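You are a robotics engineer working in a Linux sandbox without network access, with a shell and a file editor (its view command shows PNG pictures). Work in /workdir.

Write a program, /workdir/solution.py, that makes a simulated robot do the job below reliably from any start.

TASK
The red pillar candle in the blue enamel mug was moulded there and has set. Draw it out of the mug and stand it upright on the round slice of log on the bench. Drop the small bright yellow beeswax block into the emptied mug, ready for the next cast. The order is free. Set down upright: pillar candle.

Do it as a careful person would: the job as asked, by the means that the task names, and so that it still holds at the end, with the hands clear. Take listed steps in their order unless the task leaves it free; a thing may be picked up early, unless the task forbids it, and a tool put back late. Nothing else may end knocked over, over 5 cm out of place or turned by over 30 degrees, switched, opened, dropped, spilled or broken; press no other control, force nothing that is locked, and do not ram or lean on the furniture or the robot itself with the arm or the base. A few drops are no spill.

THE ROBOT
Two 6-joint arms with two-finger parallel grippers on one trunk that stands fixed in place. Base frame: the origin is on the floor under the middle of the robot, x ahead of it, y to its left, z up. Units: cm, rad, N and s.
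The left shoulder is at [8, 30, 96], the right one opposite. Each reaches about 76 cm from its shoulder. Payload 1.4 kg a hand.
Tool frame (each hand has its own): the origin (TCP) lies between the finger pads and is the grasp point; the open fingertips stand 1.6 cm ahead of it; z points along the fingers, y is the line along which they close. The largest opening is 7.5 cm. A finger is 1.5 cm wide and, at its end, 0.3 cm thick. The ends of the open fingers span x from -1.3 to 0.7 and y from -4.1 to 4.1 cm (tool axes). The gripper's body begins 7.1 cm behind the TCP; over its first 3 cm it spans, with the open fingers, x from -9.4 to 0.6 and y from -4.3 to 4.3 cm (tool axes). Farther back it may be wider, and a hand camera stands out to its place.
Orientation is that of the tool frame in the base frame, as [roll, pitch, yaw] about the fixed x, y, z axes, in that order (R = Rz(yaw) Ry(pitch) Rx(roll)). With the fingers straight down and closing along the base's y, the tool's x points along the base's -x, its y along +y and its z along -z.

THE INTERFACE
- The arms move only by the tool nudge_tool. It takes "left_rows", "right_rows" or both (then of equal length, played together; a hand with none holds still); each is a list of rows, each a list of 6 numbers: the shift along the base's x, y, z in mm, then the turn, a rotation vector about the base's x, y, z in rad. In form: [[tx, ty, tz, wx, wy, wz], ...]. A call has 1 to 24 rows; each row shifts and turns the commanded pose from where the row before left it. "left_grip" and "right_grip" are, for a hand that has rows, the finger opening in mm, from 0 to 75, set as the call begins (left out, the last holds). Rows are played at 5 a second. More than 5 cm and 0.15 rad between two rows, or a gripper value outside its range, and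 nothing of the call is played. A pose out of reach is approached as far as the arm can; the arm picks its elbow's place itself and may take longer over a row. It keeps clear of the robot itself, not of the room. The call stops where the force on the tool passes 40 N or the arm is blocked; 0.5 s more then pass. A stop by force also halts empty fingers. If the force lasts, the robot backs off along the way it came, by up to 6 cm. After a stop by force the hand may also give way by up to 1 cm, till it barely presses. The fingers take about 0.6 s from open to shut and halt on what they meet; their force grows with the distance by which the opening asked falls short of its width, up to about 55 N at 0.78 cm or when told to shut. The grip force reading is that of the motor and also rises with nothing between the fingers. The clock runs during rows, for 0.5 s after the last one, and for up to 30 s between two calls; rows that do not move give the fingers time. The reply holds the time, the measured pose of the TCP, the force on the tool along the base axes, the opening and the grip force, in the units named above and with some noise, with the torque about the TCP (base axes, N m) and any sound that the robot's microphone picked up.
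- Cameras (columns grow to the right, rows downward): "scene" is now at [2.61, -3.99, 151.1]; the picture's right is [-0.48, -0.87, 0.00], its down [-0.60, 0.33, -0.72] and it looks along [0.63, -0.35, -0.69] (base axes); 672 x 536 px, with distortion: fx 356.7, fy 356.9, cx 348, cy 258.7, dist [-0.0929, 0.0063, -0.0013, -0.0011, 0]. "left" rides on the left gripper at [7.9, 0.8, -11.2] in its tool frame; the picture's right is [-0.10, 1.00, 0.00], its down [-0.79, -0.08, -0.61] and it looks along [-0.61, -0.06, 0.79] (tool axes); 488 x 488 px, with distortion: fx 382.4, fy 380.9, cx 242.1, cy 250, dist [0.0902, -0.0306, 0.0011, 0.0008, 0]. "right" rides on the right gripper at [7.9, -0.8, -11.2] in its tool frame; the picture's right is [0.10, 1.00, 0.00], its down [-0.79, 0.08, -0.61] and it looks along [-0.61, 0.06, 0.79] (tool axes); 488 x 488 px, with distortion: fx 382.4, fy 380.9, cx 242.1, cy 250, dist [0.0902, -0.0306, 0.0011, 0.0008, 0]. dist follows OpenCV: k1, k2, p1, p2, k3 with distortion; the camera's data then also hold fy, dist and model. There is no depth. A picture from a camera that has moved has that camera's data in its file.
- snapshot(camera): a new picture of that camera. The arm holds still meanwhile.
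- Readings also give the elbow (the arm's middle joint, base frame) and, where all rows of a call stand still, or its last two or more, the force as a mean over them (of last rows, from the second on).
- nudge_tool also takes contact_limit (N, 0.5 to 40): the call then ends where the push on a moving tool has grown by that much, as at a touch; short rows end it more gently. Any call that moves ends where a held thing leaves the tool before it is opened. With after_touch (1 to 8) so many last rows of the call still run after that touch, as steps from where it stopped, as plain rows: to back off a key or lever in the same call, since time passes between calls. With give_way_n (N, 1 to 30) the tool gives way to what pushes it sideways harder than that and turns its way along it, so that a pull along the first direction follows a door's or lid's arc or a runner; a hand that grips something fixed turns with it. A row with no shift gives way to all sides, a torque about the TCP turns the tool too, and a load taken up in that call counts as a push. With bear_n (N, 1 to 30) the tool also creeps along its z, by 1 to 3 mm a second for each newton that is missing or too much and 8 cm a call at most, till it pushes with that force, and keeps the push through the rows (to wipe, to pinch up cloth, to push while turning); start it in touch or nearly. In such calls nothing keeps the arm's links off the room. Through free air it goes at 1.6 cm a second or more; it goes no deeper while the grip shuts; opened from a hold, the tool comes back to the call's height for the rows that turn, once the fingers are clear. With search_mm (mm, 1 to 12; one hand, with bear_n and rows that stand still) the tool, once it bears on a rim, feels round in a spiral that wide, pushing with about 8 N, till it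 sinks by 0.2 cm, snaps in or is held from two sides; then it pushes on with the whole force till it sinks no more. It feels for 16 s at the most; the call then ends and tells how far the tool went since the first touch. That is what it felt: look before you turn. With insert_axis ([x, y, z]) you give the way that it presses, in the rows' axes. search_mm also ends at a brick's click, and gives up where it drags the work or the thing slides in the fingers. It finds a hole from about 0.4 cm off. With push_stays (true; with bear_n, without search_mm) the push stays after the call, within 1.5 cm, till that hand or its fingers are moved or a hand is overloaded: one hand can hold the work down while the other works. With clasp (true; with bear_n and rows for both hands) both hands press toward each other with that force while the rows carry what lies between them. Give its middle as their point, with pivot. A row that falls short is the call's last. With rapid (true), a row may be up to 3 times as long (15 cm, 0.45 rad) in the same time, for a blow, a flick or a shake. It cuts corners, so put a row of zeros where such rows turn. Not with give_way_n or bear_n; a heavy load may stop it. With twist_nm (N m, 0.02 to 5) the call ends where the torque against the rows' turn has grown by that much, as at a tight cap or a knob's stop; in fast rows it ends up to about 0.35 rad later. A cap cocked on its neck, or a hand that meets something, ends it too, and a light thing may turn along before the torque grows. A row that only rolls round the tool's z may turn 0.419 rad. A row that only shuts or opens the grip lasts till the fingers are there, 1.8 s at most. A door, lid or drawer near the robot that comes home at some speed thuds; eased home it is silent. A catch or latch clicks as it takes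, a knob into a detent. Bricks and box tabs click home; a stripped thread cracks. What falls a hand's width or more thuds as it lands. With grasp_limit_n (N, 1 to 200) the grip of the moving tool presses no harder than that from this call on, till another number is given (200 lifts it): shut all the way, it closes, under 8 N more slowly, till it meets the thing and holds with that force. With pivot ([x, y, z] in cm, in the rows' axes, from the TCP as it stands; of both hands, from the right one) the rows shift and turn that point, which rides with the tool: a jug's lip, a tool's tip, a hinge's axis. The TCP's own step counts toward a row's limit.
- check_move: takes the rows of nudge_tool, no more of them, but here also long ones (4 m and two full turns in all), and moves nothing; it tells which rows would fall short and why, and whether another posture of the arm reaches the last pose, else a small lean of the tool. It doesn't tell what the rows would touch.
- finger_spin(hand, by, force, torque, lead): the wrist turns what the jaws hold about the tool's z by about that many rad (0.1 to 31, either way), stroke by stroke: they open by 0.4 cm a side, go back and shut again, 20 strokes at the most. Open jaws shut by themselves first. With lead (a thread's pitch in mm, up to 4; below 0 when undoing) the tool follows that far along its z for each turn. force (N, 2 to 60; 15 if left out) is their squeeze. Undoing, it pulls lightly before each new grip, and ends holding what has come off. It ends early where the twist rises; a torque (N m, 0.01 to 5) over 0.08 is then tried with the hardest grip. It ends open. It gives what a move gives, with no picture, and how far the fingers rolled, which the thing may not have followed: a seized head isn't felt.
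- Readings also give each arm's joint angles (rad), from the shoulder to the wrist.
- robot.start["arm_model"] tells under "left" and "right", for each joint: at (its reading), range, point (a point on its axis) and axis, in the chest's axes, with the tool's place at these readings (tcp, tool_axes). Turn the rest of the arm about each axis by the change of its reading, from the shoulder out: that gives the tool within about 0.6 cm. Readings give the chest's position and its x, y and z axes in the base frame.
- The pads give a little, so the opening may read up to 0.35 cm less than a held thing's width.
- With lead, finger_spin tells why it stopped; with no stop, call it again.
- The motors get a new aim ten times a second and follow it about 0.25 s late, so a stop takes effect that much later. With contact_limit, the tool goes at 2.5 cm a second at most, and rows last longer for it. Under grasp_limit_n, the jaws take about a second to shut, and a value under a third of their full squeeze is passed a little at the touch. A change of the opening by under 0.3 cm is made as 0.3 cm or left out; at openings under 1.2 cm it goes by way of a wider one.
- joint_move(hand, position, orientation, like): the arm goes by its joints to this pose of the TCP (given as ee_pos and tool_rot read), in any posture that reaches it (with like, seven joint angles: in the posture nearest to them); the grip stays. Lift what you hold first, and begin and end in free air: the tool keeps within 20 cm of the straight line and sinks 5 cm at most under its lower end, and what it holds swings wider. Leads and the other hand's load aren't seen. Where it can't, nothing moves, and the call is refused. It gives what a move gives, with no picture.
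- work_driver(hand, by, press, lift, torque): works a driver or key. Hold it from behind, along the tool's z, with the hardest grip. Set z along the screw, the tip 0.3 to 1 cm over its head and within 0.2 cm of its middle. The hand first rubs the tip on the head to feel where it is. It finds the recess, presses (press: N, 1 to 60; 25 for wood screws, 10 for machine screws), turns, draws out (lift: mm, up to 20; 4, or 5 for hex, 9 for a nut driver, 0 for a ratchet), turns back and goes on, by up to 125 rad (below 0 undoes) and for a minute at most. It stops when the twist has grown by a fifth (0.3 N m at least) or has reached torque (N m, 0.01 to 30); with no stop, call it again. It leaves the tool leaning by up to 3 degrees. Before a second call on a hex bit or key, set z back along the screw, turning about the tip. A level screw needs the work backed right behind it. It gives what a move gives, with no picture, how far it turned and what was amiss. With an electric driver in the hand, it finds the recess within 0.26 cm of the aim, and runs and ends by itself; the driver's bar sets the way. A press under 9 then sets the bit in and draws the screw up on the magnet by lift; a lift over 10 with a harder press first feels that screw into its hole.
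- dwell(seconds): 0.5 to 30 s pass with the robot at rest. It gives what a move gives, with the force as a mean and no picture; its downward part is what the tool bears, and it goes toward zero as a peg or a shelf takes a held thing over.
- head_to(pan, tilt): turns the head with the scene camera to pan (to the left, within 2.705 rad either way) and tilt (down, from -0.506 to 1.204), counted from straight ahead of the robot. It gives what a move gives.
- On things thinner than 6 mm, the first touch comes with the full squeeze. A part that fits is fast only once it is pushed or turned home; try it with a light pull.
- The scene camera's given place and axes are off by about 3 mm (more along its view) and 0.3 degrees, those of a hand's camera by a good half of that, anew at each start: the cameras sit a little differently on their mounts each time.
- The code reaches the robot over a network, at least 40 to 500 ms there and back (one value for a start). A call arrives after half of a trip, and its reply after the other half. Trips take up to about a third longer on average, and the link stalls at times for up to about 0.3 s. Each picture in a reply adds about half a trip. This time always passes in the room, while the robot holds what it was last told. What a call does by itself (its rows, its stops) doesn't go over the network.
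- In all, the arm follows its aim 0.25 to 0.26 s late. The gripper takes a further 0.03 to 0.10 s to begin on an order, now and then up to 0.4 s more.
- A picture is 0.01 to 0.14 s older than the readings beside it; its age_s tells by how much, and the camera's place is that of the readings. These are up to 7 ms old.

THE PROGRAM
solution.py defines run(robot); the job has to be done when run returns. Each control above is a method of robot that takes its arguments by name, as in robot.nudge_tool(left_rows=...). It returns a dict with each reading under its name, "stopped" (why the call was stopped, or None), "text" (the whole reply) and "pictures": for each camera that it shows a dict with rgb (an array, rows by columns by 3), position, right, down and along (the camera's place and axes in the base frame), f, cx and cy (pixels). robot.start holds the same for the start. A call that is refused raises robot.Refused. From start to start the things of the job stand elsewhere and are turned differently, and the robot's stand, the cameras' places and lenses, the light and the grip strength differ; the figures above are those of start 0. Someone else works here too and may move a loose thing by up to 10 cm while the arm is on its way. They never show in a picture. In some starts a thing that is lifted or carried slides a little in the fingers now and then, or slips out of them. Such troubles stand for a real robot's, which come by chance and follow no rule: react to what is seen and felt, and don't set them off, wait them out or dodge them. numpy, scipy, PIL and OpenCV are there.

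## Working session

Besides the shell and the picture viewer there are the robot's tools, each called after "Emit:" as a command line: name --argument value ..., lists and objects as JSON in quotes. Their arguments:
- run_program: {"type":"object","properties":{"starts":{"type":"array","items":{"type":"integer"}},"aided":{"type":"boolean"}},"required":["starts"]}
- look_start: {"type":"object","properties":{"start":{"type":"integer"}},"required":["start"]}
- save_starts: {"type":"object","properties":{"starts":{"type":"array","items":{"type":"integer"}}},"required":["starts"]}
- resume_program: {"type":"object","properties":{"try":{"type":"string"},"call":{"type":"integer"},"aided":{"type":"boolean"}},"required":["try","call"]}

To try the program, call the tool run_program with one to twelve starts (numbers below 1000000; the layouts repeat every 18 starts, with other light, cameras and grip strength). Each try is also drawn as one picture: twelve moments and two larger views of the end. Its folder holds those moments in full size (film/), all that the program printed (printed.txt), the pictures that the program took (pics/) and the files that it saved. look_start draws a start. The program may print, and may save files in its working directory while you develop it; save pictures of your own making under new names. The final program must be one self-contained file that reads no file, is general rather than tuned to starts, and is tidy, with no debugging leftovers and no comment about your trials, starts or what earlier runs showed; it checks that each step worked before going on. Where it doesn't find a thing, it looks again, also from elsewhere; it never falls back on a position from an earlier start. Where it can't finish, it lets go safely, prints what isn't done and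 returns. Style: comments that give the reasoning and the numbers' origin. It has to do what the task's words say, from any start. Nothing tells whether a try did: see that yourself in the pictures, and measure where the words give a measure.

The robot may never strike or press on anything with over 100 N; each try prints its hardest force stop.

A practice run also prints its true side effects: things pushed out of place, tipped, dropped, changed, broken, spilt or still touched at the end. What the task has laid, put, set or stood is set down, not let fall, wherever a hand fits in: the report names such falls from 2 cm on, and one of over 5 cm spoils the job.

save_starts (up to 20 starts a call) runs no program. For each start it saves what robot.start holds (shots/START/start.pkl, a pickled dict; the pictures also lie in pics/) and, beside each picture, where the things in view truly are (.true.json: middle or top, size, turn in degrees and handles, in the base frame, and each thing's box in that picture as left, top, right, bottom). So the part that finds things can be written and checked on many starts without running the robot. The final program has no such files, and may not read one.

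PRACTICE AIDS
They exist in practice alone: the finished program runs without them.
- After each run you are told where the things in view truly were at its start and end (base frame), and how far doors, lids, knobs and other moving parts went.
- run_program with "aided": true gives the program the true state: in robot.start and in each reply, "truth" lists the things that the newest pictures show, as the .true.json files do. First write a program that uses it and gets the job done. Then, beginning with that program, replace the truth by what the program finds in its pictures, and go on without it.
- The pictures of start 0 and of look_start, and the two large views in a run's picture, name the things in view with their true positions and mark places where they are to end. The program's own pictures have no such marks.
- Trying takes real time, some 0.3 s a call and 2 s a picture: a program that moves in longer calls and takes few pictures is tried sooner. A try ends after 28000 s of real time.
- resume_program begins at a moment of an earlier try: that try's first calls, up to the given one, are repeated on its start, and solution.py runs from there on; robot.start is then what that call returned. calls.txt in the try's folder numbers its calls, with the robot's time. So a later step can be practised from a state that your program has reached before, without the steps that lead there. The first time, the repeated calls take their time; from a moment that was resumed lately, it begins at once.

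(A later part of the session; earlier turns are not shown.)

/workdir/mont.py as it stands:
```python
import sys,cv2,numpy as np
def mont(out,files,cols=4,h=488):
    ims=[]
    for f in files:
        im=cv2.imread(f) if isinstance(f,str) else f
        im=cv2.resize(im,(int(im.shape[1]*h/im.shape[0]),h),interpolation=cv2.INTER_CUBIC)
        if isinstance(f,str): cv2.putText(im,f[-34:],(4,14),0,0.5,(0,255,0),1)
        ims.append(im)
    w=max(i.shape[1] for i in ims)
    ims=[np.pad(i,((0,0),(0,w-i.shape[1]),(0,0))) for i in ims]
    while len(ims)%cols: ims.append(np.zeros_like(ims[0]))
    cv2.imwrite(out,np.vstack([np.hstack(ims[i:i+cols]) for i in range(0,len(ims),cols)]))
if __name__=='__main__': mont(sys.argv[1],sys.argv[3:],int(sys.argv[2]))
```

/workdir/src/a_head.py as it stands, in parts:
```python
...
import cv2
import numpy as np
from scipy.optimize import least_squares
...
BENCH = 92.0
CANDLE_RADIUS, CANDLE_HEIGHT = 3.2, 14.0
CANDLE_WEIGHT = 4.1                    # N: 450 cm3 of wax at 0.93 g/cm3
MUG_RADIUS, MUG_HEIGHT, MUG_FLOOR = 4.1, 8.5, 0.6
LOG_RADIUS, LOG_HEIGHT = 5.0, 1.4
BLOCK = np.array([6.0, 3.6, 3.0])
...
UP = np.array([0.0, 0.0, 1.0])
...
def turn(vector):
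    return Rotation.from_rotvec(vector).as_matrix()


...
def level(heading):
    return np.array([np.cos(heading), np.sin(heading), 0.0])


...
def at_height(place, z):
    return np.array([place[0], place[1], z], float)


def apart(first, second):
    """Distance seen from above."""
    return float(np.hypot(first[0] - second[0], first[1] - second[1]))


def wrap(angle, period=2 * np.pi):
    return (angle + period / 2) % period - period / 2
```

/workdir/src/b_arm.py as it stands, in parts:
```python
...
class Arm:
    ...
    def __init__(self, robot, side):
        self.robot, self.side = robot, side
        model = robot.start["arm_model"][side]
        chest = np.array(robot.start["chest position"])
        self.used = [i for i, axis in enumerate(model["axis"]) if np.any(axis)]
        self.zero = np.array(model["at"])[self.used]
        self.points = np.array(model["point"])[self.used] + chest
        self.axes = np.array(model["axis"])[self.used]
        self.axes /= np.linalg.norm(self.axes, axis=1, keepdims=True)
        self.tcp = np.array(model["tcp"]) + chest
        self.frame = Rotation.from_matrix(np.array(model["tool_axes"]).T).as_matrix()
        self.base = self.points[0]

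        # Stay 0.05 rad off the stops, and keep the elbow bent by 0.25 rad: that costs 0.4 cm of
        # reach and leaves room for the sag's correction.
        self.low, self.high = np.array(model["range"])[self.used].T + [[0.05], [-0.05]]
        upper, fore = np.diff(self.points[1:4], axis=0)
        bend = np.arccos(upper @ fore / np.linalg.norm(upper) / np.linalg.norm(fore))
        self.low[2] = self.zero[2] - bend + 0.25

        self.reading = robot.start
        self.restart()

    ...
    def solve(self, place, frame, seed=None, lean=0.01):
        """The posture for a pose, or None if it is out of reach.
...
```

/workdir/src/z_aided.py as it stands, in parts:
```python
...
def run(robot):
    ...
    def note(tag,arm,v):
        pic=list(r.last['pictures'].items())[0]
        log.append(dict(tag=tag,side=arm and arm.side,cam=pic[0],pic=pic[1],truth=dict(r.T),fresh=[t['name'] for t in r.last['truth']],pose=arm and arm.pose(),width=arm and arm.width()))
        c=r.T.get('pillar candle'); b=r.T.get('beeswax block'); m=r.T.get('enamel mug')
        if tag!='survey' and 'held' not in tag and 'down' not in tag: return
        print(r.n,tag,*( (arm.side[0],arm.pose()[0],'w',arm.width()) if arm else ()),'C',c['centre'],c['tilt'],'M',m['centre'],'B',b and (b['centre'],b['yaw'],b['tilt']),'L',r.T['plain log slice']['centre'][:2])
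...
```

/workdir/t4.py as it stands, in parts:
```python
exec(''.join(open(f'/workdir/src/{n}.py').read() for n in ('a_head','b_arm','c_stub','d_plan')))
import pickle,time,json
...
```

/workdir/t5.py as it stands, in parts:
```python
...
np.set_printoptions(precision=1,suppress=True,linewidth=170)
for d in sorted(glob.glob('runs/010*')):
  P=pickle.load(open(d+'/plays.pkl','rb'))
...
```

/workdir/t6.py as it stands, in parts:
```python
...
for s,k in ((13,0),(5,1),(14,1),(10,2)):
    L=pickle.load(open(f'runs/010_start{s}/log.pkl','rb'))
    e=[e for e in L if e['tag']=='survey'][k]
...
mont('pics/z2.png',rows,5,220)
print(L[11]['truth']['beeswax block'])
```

View /workdir/pics/z.png

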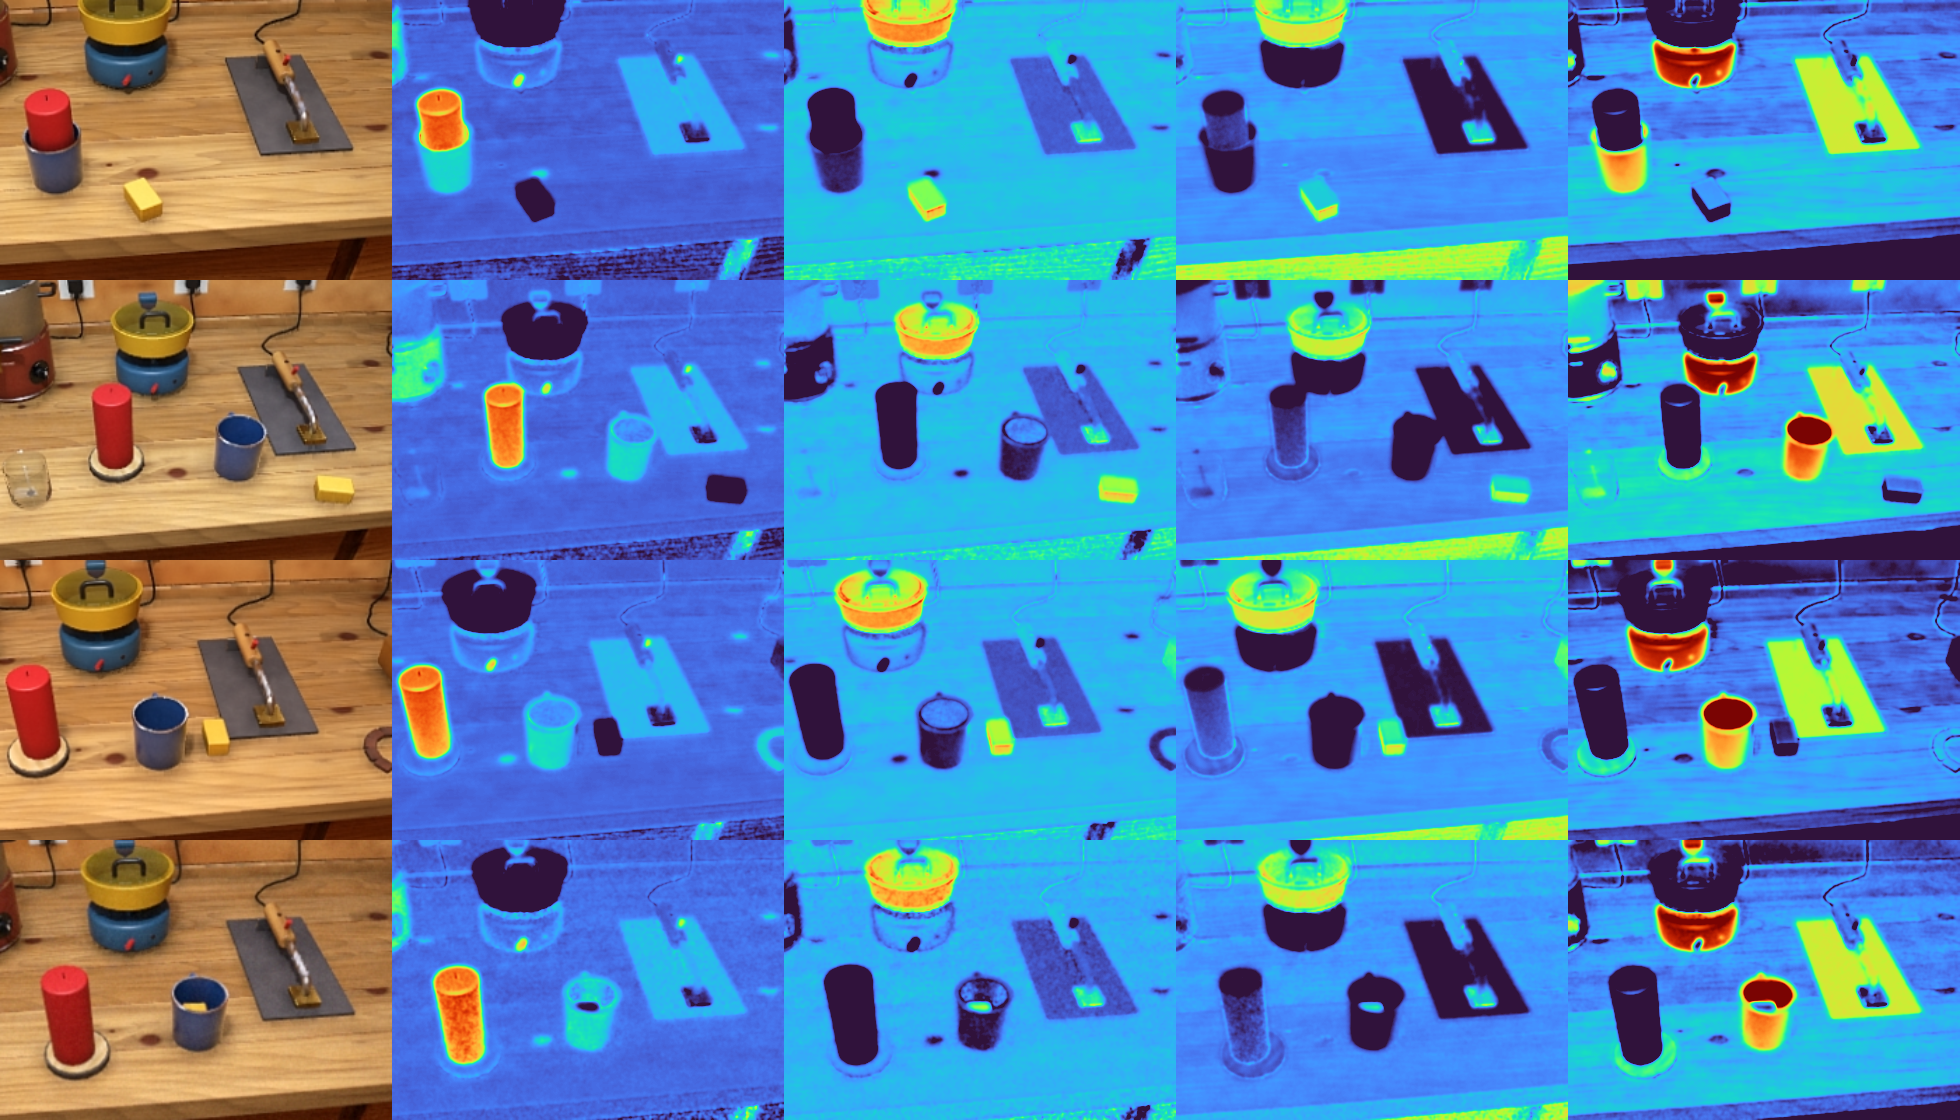

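View /workdir/pics/z2.png

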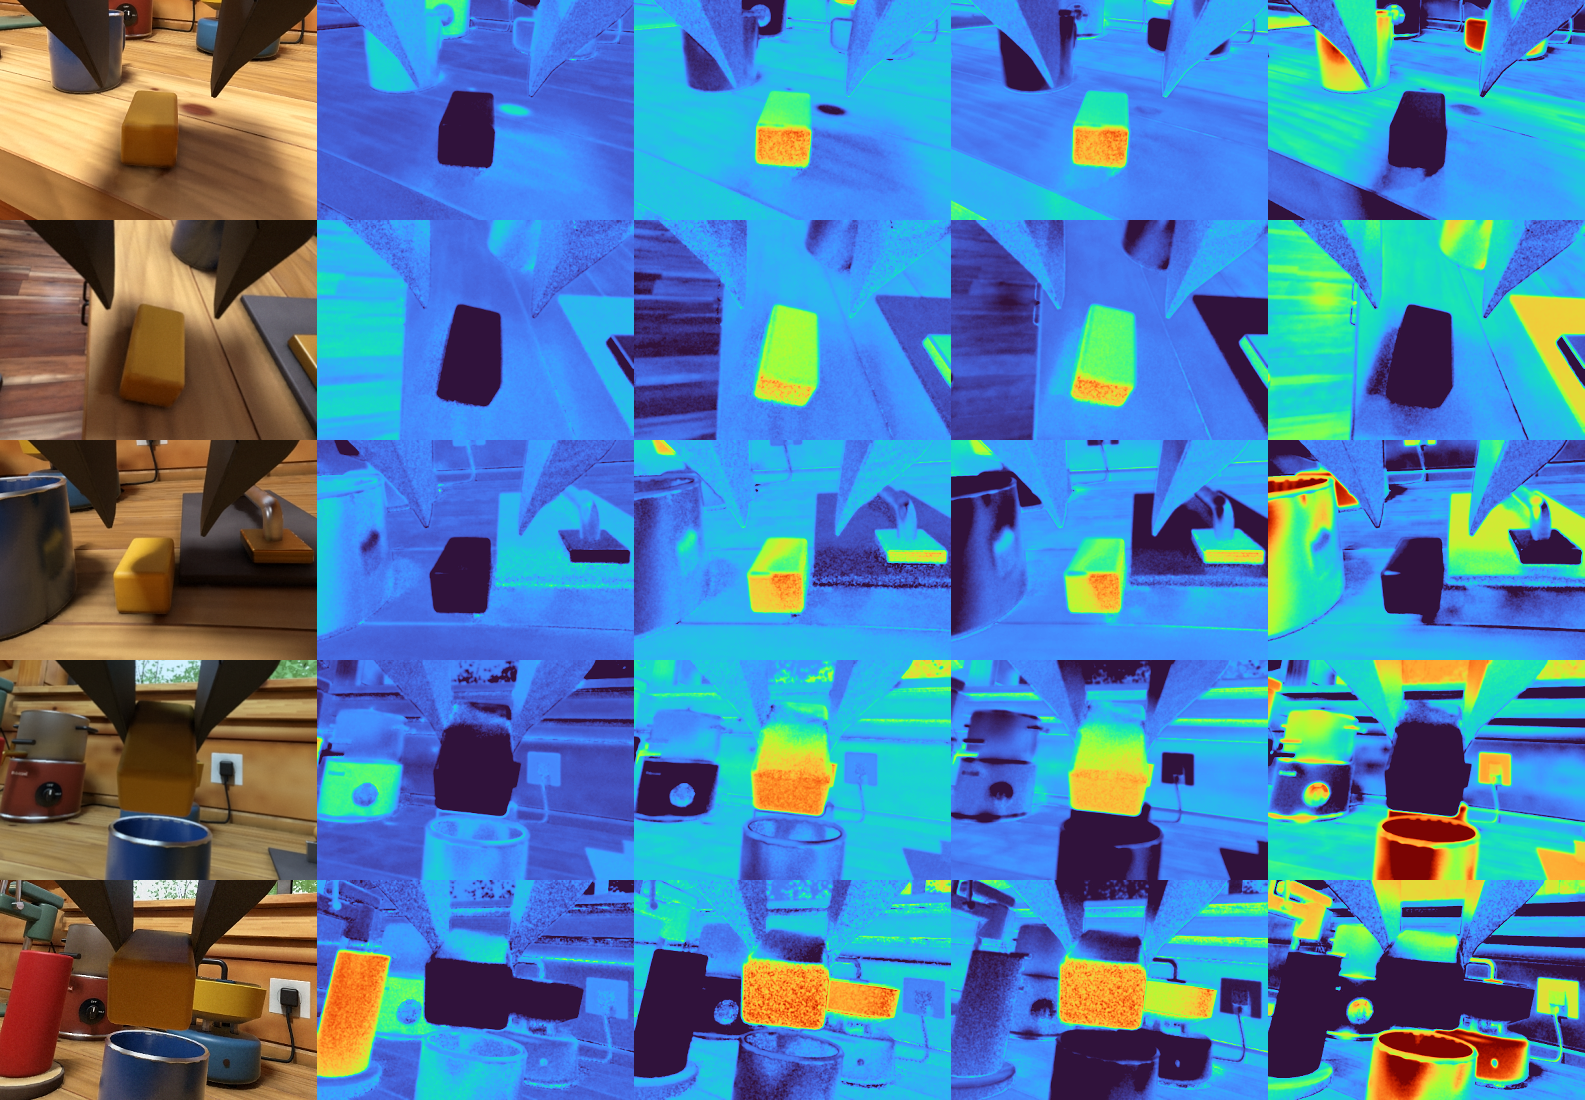

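```bash
cd /workdir; sed -i 's/^import numpy as np$/import numpy as np\nfrom scipy import ndimage/' src/a_head.py; cat > src/c_see.py <<'E'


# ---------------------------------------------------------------------------- seeing

class View:
    """A picture freed of distortion, as layers that run from 0 to 1 on the things' colours.

    Logarithms cancel light and shade. In log r - 2 log g + log b all woods and greys lie close to
    the picture's median, red wax 1.6 above it and yellow wax 0.6 below. In log b - log r wood lies
    at -1, the mug's outside near 0.3 and its inside near 1.
    """

    def __init__(self, picture):
        self.position = np.array(picture["position"], float)
        self.axes = np.column_stack([picture["right"], picture["down"], picture["along"]])
        self.lens = np.array([[picture["f"], 0, picture["cx"]],
                              [0, picture.get("fy", picture["f"]), picture["cy"]], [0, 0, 1]])
        rgb = cv2.GaussianBlur(np.asarray(picture["rgb"], np.float32), (0, 0), 0.7)
        maps = cv2.initUndistortRectifyMap(self.lens, np.array(picture.get("dist", np.zeros(5))),
                                           None, self.lens, rgb.shape[1::-1], cv2.CV_32FC1)
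        rgb = cv2.remap(rgb, *maps, cv2.INTER_LINEAR, borderMode=cv2.BORDER_REPLICATE)
        r, g, b = np.log(rgb + 6).transpose(2, 0, 1)            # the 6 tames noise in the dark
        self.light, self.warmth, self.tint = g, r - b, r - 2 * g + b
        self.tint -= np.median(self.tint)
        self.red = np.clip((self.tint - 0.3) / 1.3, 0, 1)
        self.yellow = np.clip((-self.tint - 0.05) / 0.6, 0, 1)
        self.blue = np.clip((0.8 - self.warmth) / 1.6, 0, 1)
        # In the hand's own shadow the candle is all but black.
        self.red_or_black = np.maximum(self.red, np.clip(3.7 - g, 0, 1))

    def pixels(self, points):
        seen = (points - self.position) @ self.axes @ self.lens.T
        return seen[..., :2] / np.maximum(seen[..., 2:], 1.0)

    def place(self, pixel, z):
        """The point at height z that this pixel shows."""
        ray = self.axes @ np.linalg.solve(self.lens, [*pixel, 1.0])
        return self.position + ray * (z - self.position[2]) / min(ray[2], -1e-3)

    @staticmethod
    def read(layer, pixels):
        """A layer's values at these pixels, NaN outside the picture."""
        return ndimage.map_coordinates(layer, [pixels[..., 1], pixels[..., 0]], order=1, cval=np.nan)

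    def outline(self, cloud):
        """Points along the silhouette of a convex cloud, and its outward normals in the picture."""
        flat = self.pixels(cloud)
        ring = cv2.convexHull(flat.astype(np.float32), returnPoints=False).ravel()
        ring = np.r_[ring, ring[0]]
        run = np.r_[0, np.cumsum(np.linalg.norm(np.diff(flat[ring], axis=0), axis=1))]
        marks = np.linspace(0, run[-1], 80, endpoint=False)
        points = np.column_stack([np.interp(marks, run, cloud[ring, i]) for i in range(3)])
        along = self.pixels(np.roll(points, -1, axis=0)) - self.pixels(np.roll(points, 1, axis=0))
        return points, along[:, ::-1] * [1, -1] / np.linalg.norm(along, axis=1, keepdims=True)

    def edges(self, layer, pixels, normals, reach):
        """How far along each normal the layer drops most, and by how much."""
        offsets = np.arange(-reach - 1.5, reach + 1.6, 0.5)
        profile = self.read(layer, pixels[:, None] + offsets[:, None] * normals[:, None])
        drop, offsets = np.nan_to_num(profile[:, :-6] - profile[:, 6:]), offsets[3:-3]
        best = np.argmax(drop * (1 - 0.3 * (offsets / reach) ** 2), axis=1)
        height = drop[np.arange(len(best)), best]
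        peak = np.maximum(drop - 0.6 * height[:, None], 0) * (np.abs(offsets - offsets[best, None]) < 3)
        return peak @ offsets / (peak.sum(axis=1) + 1e-9), height


def drum(foot, radius, low, high, bevel=0.25):
    """An upright cylinder from low to high above foot, as a cloud of points."""
    ring = np.array([level(angle) for angle in np.linspace(0, 2 * np.pi, 36, endpoint=False)])
    return foot + np.vstack([ring * radius + low * UP, ring * radius + (high - bevel) * UP,
                             ring * (radius - bevel) + high * UP])


@dataclass
class Block:
    centre: np.ndarray
    frame: np.ndarray

    @property
    def height(self):
        return np.abs(self.frame[2]) @ BLOCK

    def corners(self, rounding=0.0):
        signs = np.array(list(itertools.product((-0.5, 0.5), repeat=3)))
        sizes = BLOCK - 2 * rounding * (1 - np.eye(3)) if rounding else [BLOCK]
        return np.vstack([signs * size for size in sizes]) @ self.frame.T + self.centre


@dataclass
class Match:
    """How a shape had to be moved, a turn about pivot and a shift, to lie on its picture."""
    pivot: np.ndarray
    shift: np.ndarray
    swing: np.ndarray
    support: float = 0.0          # the share of its outline that lies on an edge

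    def move(self, points):
        return (points - self.pivot) @ turn(self.swing).T + self.pivot + self.shift


def match(view, layer, clouds, pivot, spread, search, above=-np.inf):
    """Lay the outlines of convex clouds onto the edges where a layer drops.

    spread is the doubt in the shift and the turn, search the first doubt in pixels. Outline below
    the height above is hidden or no real edge, and is left out.
    """
    spread = np.array(spread, float)

    def moved(guess):
        return Match(pivot, *np.split(guess * spread, 2))

    def contour(guess):
        state = moved(guess)
        points, normals = map(np.vstack, zip(*(view.outline(state.move(cloud)) for cloud in clouds)))
        pixels = view.pixels(points)
        points = (points - pivot - state.shift) @ turn(state.swing) + pivot
        used = (points[:, 2] > above) & np.isfinite(view.read(layer, pixels))
        return points[used], pixels[used], normals[used]

    guess = np.zeros(6)
    for reach in (None, 2 + search / 8, 2 + search / 16, 3, 2):
        points, pixels, normals = contour(guess)
        if len(points) < 12:
            return moved(guess)
        if reach is None:             # first slide the whole outline over the picture
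            steps = np.linspace(-search, search, 31)
            slides = np.array(list(itertools.product(steps, steps)))[:, None]
            soft, band = cv2.GaussianBlur(layer, (0, 0), 0.5 + search / 30), (1 + search / 12) * normals
            drop = view.read(soft, pixels + slides - band) - view.read(soft, pixels + slides + band)
            slide = slides[np.argmax(np.nan_to_num(np.minimum(drop, 0.5)).sum(axis=1)), 0]
            offsets, weights = normals @ slide, np.ones(len(points))
        else:
            offsets, drop = view.edges(layer, pixels, normals, reach)
            weights = np.clip(drop / 0.1 - 0.5, 0, 1)

        def misfit(trial):
            gone = np.sum((view.pixels(moved(trial).move(points)) - pixels) * normals, axis=1)
            # Neighbouring points err alike, so each counts as if it were 2 pixels in doubt.
            gap = np.arcsinh(gone - offsets) if reach else gone - offsets
            return np.r_[weights * gap / 2, trial]

        guess = least_squares(misfit, guess, method="lm", xtol=1e-3, ftol=1e-3).x
    points, pixels, normals = contour(guess)
    offsets, drop = view.edges(layer, pixels, normals, 4)
    agree = (np.abs(offsets) < 1.2 + search / 40) & (drop > 0.1)
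    return replace(moved(guess), support=agree.sum() / max(len(agree), 12))


# The part of the bench that the arms can serve.
AREA_X, AREA_Y = np.arange(36, 86, 0.5), np.arange(-62, 56, 0.5)


def from_above(view, layer, z):
    """A layer as a map of that area, true for what lies at height z."""
    cells = np.stack(np.meshgrid(AREA_X, AREA_Y, z, indexing="ij"), axis=-1)[:, :, 0]
    return view.read(layer, view.pixels(cells))


def peaks(chart, z, least, count=4):
    """The places of the highest local peaks of such a map."""
    chart = np.nan_to_num(chart)
    cells = np.argwhere((chart == ndimage.maximum_filter(chart, 13)) & (chart > least))
    cells = sorted(cells, key=lambda cell: -chart[tuple(cell)])[:count]
    return [np.array([AREA_X[i], AREA_Y[j], z]) for i, j in cells]


def blobs(view, layer, z, size, least):
    """Places on the bench over which a layer is high, at height z and over this size."""
    chart = np.nan_to_num(from_above(view, layer, z))
    return peaks(ndimage.gaussian_filter(chart, size), BENCH, least)


ON_BENCH = (5, 5, 0, 0, 0, 0)     # the doubt about a round thing that stands at a known height


def mug_clouds(mug):
    """The mug's body, and its mouth, which is a deeper blue than the steel rim around it."""
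    return [drum(mug, MUG_RADIUS, 0, MUG_HEIGHT, 0.1),
            drum(mug, MUG_BORE, MUG_HEIGHT - 0.15, MUG_HEIGHT - 0.15, 0)]


def find_mug(view, filled_at=None):
    """The mug's foot, or None. A candle in it hides the mouth."""
    found = []
    for seed in [filled_at] if filled_at is not None else blobs(view, view.blue, BENCH + 5, 4, 0.5):
        clouds = mug_clouds(seed)[:2 if filled_at is None else 1]
        fit = match(view, view.blue, clouds, seed, ON_BENCH, 12)
        found.append((fit.support, fit.move(seed)))
    support, mug = max(found, key=lambda item: item[0], default=(0, None))
    NOTE.append(("mug", sorted(round(f[0], 2) for f in found)))
    return mug if support > 0.45 else None


def find_candle(view, height, low, seeds):
    """The foot of a candle that stands at this height and shows from low upward, or None."""
    found = []
    for seed in seeds:
        seed = at_height(seed, height)
        fit = match(view, view.red, [drum(seed, CANDLE_RADIUS, low, CANDLE_HEIGHT)], seed, ON_BENCH,
                    15, above=height + low + 0.3 if low else -np.inf)
        inside = view.read(view.red, view.pixels(fit.move(drum(seed, 1.5, low + 3, 12))))
        found.append((fit.support * (np.median(inside) > 0.6), fit.move(seed)))
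    support, foot = max(found, key=lambda item: item[0], default=(0, None))
    NOTE.append(("candle", sorted(round(f[0], 2) for f in found)))
    return foot if support > 0.6 else None


def find_log(view):
    """The middle of the log's top, or None: a pale face inside a thin ring of dark bark."""
    top = BENCH + LOG_HEIGHT
    chart = from_above(view, view.light, top)
    chart = np.nan_to_num(chart, nan=np.nanmedian(chart))
    ring = np.zeros_like(chart)
    angles = np.linspace(0, 2 * np.pi, 32, endpoint=False)
    for angle in angles:
        face, bark, beyond = (ndimage.shift(chart, -2 * radius * level(angle)[:2], order=1, mode="nearest")
                              for radius in (LOG_FACE - 0.6, LOG_RADIUS - 0.1, LOG_RADIUS + 2))
        ring += np.clip(np.minimum(face, beyond + 0.1) - bark, -0.1, 0.35) / len(angles)
    pale = np.clip(view.light - np.median(chart) + 0.7, 0, 1)
    found = []
    for seed in peaks(ring, top, 0.08, 3):
        fit = match(view, pale, [drum(seed, LOG_FACE, 0, 0, 0)], seed, ON_BENCH, 2)
        found.append((fit.support, fit.move(seed)))
    NOTE.append(("log", np.round(sorted(ring[ring == ndimage.maximum_filter(ring, 13)])[-2:], 2), [round(f[0], 2) for f in found]))
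    support, log = max(found, key=lambda item: item[0], default=(0, None))
    return log if support > 0.45 else None


def find_block(view, mug):
    """The block where it lies on the bench, on any of its faces, or None."""
    bench_light = np.nanmedian(from_above(view, view.light, BENCH)[AREA_X > 55])
    found = []
    for seed in blobs(view, view.yellow, BENCH + 1.5, 2.5, 0.35):
        # The branding iron's brass has the same hue, but is darker than the bench.
        lit = view.read(view.light, view.pixels(drum(seed, 0.8, 1.5, 2.5)))
        NOTE.append(("lit", seed[:2], round(float(np.median(lit) - bench_light), 2)))
        if np.median(lit) < bench_light - 0.15:
            continue
        for tip, doubt in (([0, 0, 0], 0), ([np.pi / 2, 0, 0], 0.03), ([0, np.pi / 2, 0], 0.05)):
            for yaw in np.arange(4) * np.pi / 4:
                block = Block(seed, turn(yaw * UP) @ turn(tip))
                block.centre = seed + block.height / 2 * UP
                fit = match(view, view.yellow, [block.corners(0.25)], block.centre, (5, 5, 0, 0, 0, 1), 6)
                found.append((fit.support - doubt,
                              Block(fit.move(block.centre), turn(fit.swing) @ block.frame)))
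    NOTE.append(("block", sorted(round(f[0], 2) for f in found)[-4:]))
    support, block = max(found, key=lambda item: item[0], default=(0, None))
    return block if support > 0.55 else None
E
sed -i 's/^MUG_RADIUS, MUG_HEIGHT, MUG_FLOOR = 4.1, 8.5, 0.6/MUG_RADIUS, MUG_BORE, MUG_HEIGHT, MUG_FLOOR = 4.1, 3.7, 8.5, 0.6/; s/^LOG_RADIUS, LOG_HEIGHT = 5.0, 1.4/LOG_RADIUS, LOG_FACE, LOG_HEIGHT = 5.0, 4.5, 1.4/' src/a_head.py
cat > t7.py <<'E'
import pickle,glob,time,sys,json
NOTE=[]
exec(''.join(open(f'/workdir/src/{n}.py').read() for n in ('a_head','b_arm','c_see')))
np.set_printoptions(precision=2,suppress=True,linewidth=190,legacy='1.25')
def items():
    for d in sorted(glob.glob('runs/010*'))+[f'runs/008_start{s}' for s in (0,1,4,7,9,11,12)]:
        L=[e for e in pickle.load(open(d+'/log.pkl','rb')) if e['tag']=='survey']
        for e in L[:3]: yield d[5:],e['pic'],e['truth']
def one(a):
    d,pic,T=a; NOTE.clear(); t=time.time()
    v=View(pic); c=np.array(T['pillar candle']['centre'])-[0,0,7]; m=T['enamel mug']; mug=np.array(m['centre'])-1.93*level(np.radians(m['yaw']))
    inm=apart(c,mug)<1.5
    seeds=blobs(v,v.red,103,3,0.5)
    C=find_candle(v,c[2],8 if inm else 0,seeds); M=find_mug(v,at_height(C,92) if inm else None); Lg=find_log(v); B=find_block(v,M)
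    f=lambda a,b: 'None' if a is None else np.round(a[:2]-np.array(b)[:2],1)
    b=T['beeswax block']
    bs='None' if B is None else f"{f(B.centre,b['centre'])} h{B.height:.1f} {np.degrees(wrap(np.arctan2(B.frame[1,0],B.frame[0,0])-np.radians(b['yaw']),np.pi)):.0f}"
    return f"{d} C{f(C,c)} M{f(M,mug)} L{f(Lg,T['plain log slice']['centre'])} B{bs} {time.time()-t:.1f}s "+' '.join(str(x).replace(' ','').replace('array','').replace("'",'') for x in NOTE)
if __name__=='__main__':
    from multiprocessing import Pool
    with Pool(4) as p:
        for o in p.map(one,list(items())[::int(sys.argv[1])]): print(o)
E
nproc; OMP_NUM_THREADS=1 python3 t7.py 2
```

```text
2
010_start10 C[-0.3 -0.1] MNone L[-0.5 -0.1] B[-0.1 -0.5] h3.0 1 0.6s (candle,[0.87,0.87]) (mug,[0.42]) (log,([0.16,0.23],dtype=float32),[0.65,0.4,0.34]) (lit,([52.5,-37.]),0.45) (lit,([43.,-55.]),-1.32) (lit,([76.5,-62.]),-0.58) (block,[0.97,0.97,1.0,1.0])
010_start10 CNone M[ 0.5 -0.4] L[-0.4 -0.1] BNone 0.5s (candle,[0.49,0.49]) (mug,[0.19,0.23,0.59,0.59]) (log,([0.15,0.17],dtype=float32),[0.7,0.41,0.35]) (lit,([42.5,-53.5]),-1.29) (block,[])
010_start13 C[1.7 0.2] M[ 1.5 -0.2] L[ 0.5 -0.2] B[ 0.9 -0.3] h3.0 -1 0.7s (candle,[0.64,0.65]) (mug,[0.34,0.74]) (log,([0.17,0.2],dtype=float32),[0.6,0.4,0.36]) (lit,([59.5,-5.5]),0.47) (lit,([47.5,-53.]),-1.45) (block,[0.9,0.9,0.98,0.98])
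010_start14 C[0.1 0.4] MNone L[0.  0.3] B[0.5 0.3] h3.0 0 0.6s (candle,[0.87,0.87]) (mug,[0.45]) (log,([0.15,0.19],dtype=float32),[0.64,0.4,0.31]) (lit,([66.,-17.5]),0.43) (lit,([79.,-57.5]),-0.56) (lit,([43.5,-49.]),-1.41) (block,[0.91,0.91,0.98,0.98])
010_start14 CNone M[1.  0.1] L[0.  0.3] BNone 0.5s (candle,[0.55,0.55]) (mug,[0.15,0.25,0.65]) (log,([0.15,0.18],dtype=float32),[0.66,0.4,0.45]) (lit,([78.,-58.]),-0.54) (lit,([83.,-58.]),-0.56) (lit,([43.,-49.]),-1.4) (block,[])
010_start15 CNone M[ 0.8 -0.1] L[-0.2  0.2] B[0.4 0. ] h3.0 1 0.7s (candle,[0.56]) (mug,[0.22,0.22,0.77]) (log,([0.14,0.17],dtype=float32),[0.61,0.41,0.36]) (lit,([57.,-26.5]),0.48) (lit,([43.5,-48.5]),-1.44) (lit,([75.5,-62.]),-0.58) (block,[0.97,0.97,1.0,1.0])
010_start2 CNone M[ 1.5 -0.5] L[ 0.8 -0.4] B[ 1.1 -0.6] h3.0 -1 0.9s (candle,[0.56]) (mug,[0.19,0.26,0.78]) (log,([0.17,0.21],dtype=float32),[0.7,0.45,0.35]) (lit,([60.,-16.5]),0.46) (lit,([43.5,-52.]),-1.38) (block,[0.87,0.87,1.0,1.0])
010_start5 C[ 0.4 -0.1] MNone L[0.3 0. ] B[ 0.6 -0.2] h3.0 -0 0.8s (candle,[0.96,0.96]) (mug,[0.4]) (log,([0.14,0.19],dtype=float32),[0.85,0.26,0.36]) (lit,([54.5,-36.5]),0.44) (lit,([79.,55.5]),-0.25) (lit,([44.,-45.5]),-1.41) (lit,([44.,-50.]),-1.45) (block,[0.97,0.97,1.0,1.0])
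010_start5 C[1.2 0. ] M[ 1.3 -0.2] L[0.1 0. ] BNone 0.4s (candle,[0.71,0.72]) (mug,[0.2,0.23,0.63,0.63]) (log,([0.15,0.19],dtype=float32),[0.68,0.34,0.36]) (lit,([79.,55.5]),-0.24) (lit,([85.5,55.5]),-0.24) (block,[])
010_start6 CNone M[ 0.6 -0.3] L[-0.1 -0.2] B[ 0.4 -0.3] h3.0 -0 0.7s (candle,[0.41]) (mug,[0.24,0.37,0.79]) (log,([0.11,0.15],dtype=float32),[0.39,0.66,0.0]) (lit,([55.5,-33.]),0.29) (lit,([43.5,-50.5]),-1.33) (lit,([78.,-58.5]),-0.5) (lit,([83.,-59.]),-0.51) (block,[0.88,0.9,1.0,1.0])
010_start8 C[-0.2  0.1] MNone L[-0. -0.] B[ 0.2 -0. ] h3.0 -1 0.6s (candle,[0.87,0.87]) (mug,[0.4]) (log,([0.14,0.2],dtype=float32),[0.89,0.32,0.36]) (lit,([55.,-24.]),0.48) (block,[0.97,0.97,1.0,1.0])
010_start8 C[0.9 0.1] M[0.5 0. ] L[-0.1  0. ] B[ 0.2 -0. ] h3.0 -1 0.7s (candle,[0.7,0.7]) (mug,[0.26,0.27,0.84]) (log,([0.14,0.14],dtype=float32),[0.26,0.65,0.35]) (lit,([55.,-24.]),0.49) (block,[0.97,0.97,1.0,1.0])
008_start0 C[ 1.5 -0.1] M[ 1.2 -0.1] L[0.3 0.1] B[ 0.9 -0.1] h3.0 2 0.9s (candle,[0.62,0.64]) (mug,[0.22,0.24,0.24,0.77]) (log,([0.13,0.18],dtype=float32),[0.69,0.39,0.35]) (lit,([56.5,-36.5]),0.48) (lit,([74.,55.5]),-0.19) (block,[0.9,0.9,0.96,0.96])
008_start1 C[ 0.4 -0.2] MNone L[-0.1 -0.2] B[ 0.5 -0.3] h3.0 -1 0.6s (candle,[0.92,0.92]) (mug,[0.41]) (log,([0.16,0.18],dtype=float32),[0.62,0.4,0.36]) (lit,([66.,-16.5]),0.38) (lit,([48.,-53.5]),-1.43) (lit,([48.,-43.5]),-1.51) (block,[0.91,0.98,1.0,1.0])
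008_start7 C[-0.2 -0.2] MNone L[-0.2 -0.4] B[ 0.4 -0.4] h3.0 -0 0.7s (candle,[0.83,0.83]) (mug,[0.41]) (log,([0.15,0.27],dtype=float32),[0.62,0.36,0.06]) (lit,([58.,-33.5]),0.23) (lit,([79.,-58.5]),-0.57) (block,[0.96,0.96,1.0,1.0])
008_start7 CNone M[ 0.6 -0.4] L[-0.2 -0.4] B[ 0.4 -0.4] h3.0 -1 0.6s (candle,[0.32,0.39]) (mug,[0.21,0.36,0.69]) (log,([0.15,0.19],dtype=float32),[0.64,0.36,0.06]) (lit,([58.,-33.5]),0.26) (lit,([81.5,-58.]),-0.57) (lit,([43.5,-49.5]),-1.37) (block,[0.96,0.96,1.0,1.0])
008_start9 CNone M[ 1.2 -0.1] L[0.7 0.4] B[ 0.7 -0.1] h3.0 -1 0.7s (candle,[0.56]) (mug,[0.22,0.24,0.36,0.76]) (log,([0.11,0.14],dtype=float32),[0.39,0.36,0.61]) (lit,([55.5,-28.]),0.46) (lit,([79.,55.5]),-0.24) (block,[0.97,0.97,1.0,1.0])
008_start11 C[-0.7  0.2] MNone L[-0.6 -0. ] B[-0.   0.1] h3.0 0 0.3s (candle,[0.81]) (mug,[0.35]) (log,([0.12,0.2],dtype=float32),[0.62,0.22,0.36]) (lit,([57.,-28.]),0.41) (lit,([78.5,55.5]),-0.25) (block,[0.97,0.98,1.0,1.0])
008_start11 CNone M[ 0.2 -0. ] L[-0.5  0. ] B[-0.   0.1] h3.0 0 0.6s (candle,[0.29,0.38]) (mug,[0.24,0.25,0.66]) (log,([0.12,0.17],dtype=float32),[0.68,0.22,0.36]) (lit,([57.,-28.]),0.43) (block,[0.97,0.97,1.0,1.0])
008_start12 CNone M[0.7 0.1] L[0.2 0.2] B[0.3 0.2] h3.0 -3 0.4s (candle,[0.39]) (mug,[0.16,0.21,0.76]) (log,([0.12,0.13],dtype=float32),[0.39,0.7,0.3]) (lit,([55.,-38.5]),0.33) (lit,([43.5,-51.5]),-1.39) (lit,([77.5,-62.]),-0.57) (lit,([43.,-40.5]),-1.41) (block,[0.97,1.0,1.0,1.0])
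```

```bash
cd /workdir; cat > t8.py <<'E'
from t7 import *
from mont import mont
ims=[]
its=list(items())
for k in (0,1,4,16,19,29):
    d,pic,T=its[k]; v=View(pic)
    und=cv2.undistort(np.ascontiguousarray(pic['rgb'][...,::-1]),v.lens,np.array(pic['dist']))
    c=np.array(T['pillar candle']['centre'])-[0,0,7]; m=T['enamel mug']; mug=at_height(np.array(m['centre'])-1.93*level(np.radians(m['yaw'])),92); lg=at_height(T['plain log slice']['centre'],93.4)
    for cen,clouds in ((c+5*UP,[drum(c,3.2,0,14),drum(lg,4.5,0,0,0)]),(mug+5*UP,mug_clouds(mug))):
        u=v.pixels(cen).astype(int); S=5; o=u-[32,40]
        im=cv2.resize(und[o[1]:o[1]+80,o[0]:o[0]+64],None,fx=S,fy=S,interpolation=cv2.INTER_CUBIC)
        for cl in clouds:
            for p in v.pixels(v.outline(cl)[0])[::2]: cv2.circle(im,tuple(((p-o+.5)*S).astype(int).tolist()),1,(0,255,0),-1)
        ims.append(im)
mont('pics/z.png',ims[0::2]+ims[1::2],6,400)
E
python3 t8.py
```

```text
(no output)
```

View /workdir/pics/z.png

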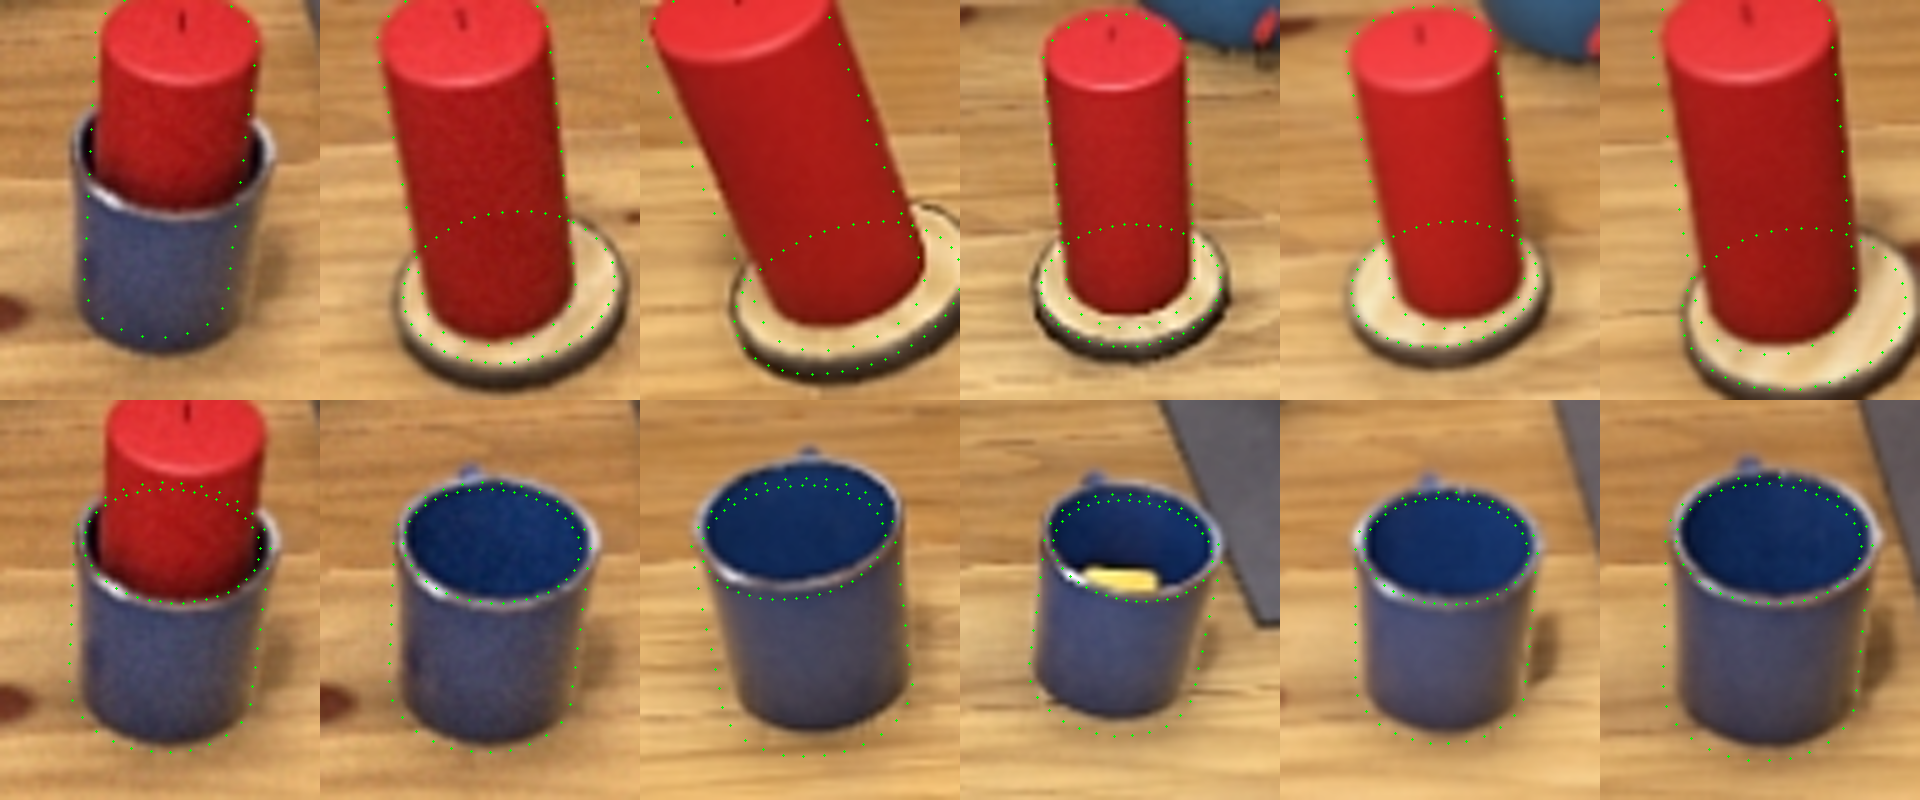

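```bash
cd /workdir; cat > t8.py <<'E'
from t7 import *
its=list(items())
ring=np.array([level(a) for a in np.linspace(0,2*np.pi,36,endpoint=False)])
def cl(foot,prof): return foot+np.vstack([ring*r+z*UP for r,z in prof])
data=[]
for d,pic,T in its:
    v=View(pic); c=np.array(T['pillar candle']['centre'])-[0,0,7]; m=T['enamel mug']; mug=at_height(np.array(m['centre'])-1.93*level(np.radians(m['yaw'])),92)
    if apart(c,mug)>6 and mug[0]<72:
        L=find_log(v); data.append((v,c,mug,L[:2]-T['plain log slice']['centre'][:2]))
print(len(data),np.mean([d[3] for d in data],0))
for name,profs in (('c',[[(3.2,0),(3.2,13.75),(2.95,14)],[(3.1,0),(3.1,13.75),(2.9,14)],[(2.7,0),(3.2,.5),(3.2,13.75),(2.95,14)],[(2.7,0),(3.2,13.75),(2.95,14)],[(2.9,0),(3.2,13.75),(2.95,14)],[(2.5,0),(3.1,.6),(3.2,13.75),(2.95,14)],[(2.3,0),(3.0,.7),(3.2,13.75),(2.95,14)]]),
   ('m',[[(4.1,0),(4.1,8.5)],[(3.6,0),(4.1,8.5)],[(3.3,0),(3.8,.5),(4.1,8.5)],[(3.3,0),(3.8,.5),(4.0,8.3),(4.2,8.5)],[(3.,0),(3.6,.5),(4.1,8.5)],[(3.,0),(3.6,.5),(3.9,8.5)]])):
  for prof in profs:
    o=[]
    for v,c,mug,e in data:
        p=c if name=='c' else mug
        f=match(v,v.red if name=='c' else v.blue,[cl(p,prof)],p,ON_BENCH,6); o.append([*(f.shift[:2]-e),f.support])
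    print(name,prof,np.mean(o,0),np.std(o,0))
for r in (3.3,3.5,3.7,3.9):
  for z in (8.35,):
    o=[]
    for v,c,mug,e in data:
        f=match(v,v.blue,[cl(mug,[(r,z)])],mug,ON_BENCH,5); o.append([*(f.shift[:2]-e),f.support])
    print('mouth',r,np.mean(o,0),np.std(o,0))
E
OMP_NUM_THREADS=1 python3 t8.py
```

```text
24 [ 0.07 -0.02]
c [(3.2, 0), (3.2, 13.75), (2.95, 14)] [1.01 0.07 0.42] [0.18 0.15 0.13]
c [(3.1, 0), (3.1, 13.75), (2.9, 14)] [0.9  0.08 0.69] [0.19 0.14 0.13]
c [(2.7, 0), (3.2, 0.5), (3.2, 13.75), (2.95, 14)] [0.57 0.02 0.51] [0.19 0.12 0.17]
c [(2.7, 0), (3.2, 13.75), (2.95, 14)] [0.42 0.04 0.95] [0.2  0.09 0.09]
c [(2.9, 0), (3.2, 13.75), (2.95, 14)] [0.67 0.06 0.84] [0.2  0.11 0.13]
c [(2.5, 0), (3.1, 0.6), (3.2, 13.75), (2.95, 14)] [0.41 0.01 0.63] [0.19 0.1  0.18]
c [(2.3, 0), (3.0, 0.7), (3.2, 13.75), (2.95, 14)] [0.27 0.01 0.81] [0.19 0.09 0.14]
m [(4.1, 0), (4.1, 8.5)] [ 1.02 -0.19  0.37] [0.2  0.14 0.09]
m [(3.6, 0), (4.1, 8.5)] [0.62 0.   0.61] [0.16 0.11 0.11]
m [(3.3, 0), (3.8, 0.5), (4.1, 8.5)] [0.44 0.   0.59] [0.15 0.11 0.07]
m [(3.3, 0), (3.8, 0.5), (4.0, 8.3), (4.2, 8.5)] [0.4  0.03 0.53] [0.16 0.11 0.07]
m [(3.0, 0), (3.6, 0.5), (4.1, 8.5)] [0.33 0.04 0.64] [0.14 0.11 0.07]
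m [(3.0, 0), (3.6, 0.5), (3.9, 8.5)] [0.47 0.01 0.73] [0.14 0.11 0.08]
mouth 3.3 [ 0.68 -0.34  0.42] [0.38 0.38 0.08]
mouth 3.5 [ 0.74 -0.14  0.52] [0.27 0.19 0.15]
mouth 3.7 [ 0.79 -0.13  0.92] [0.18 0.15 0.1 ]
mouth 3.9 [ 0.81 -0.12  0.94] [0.15 0.13 0.09]
```

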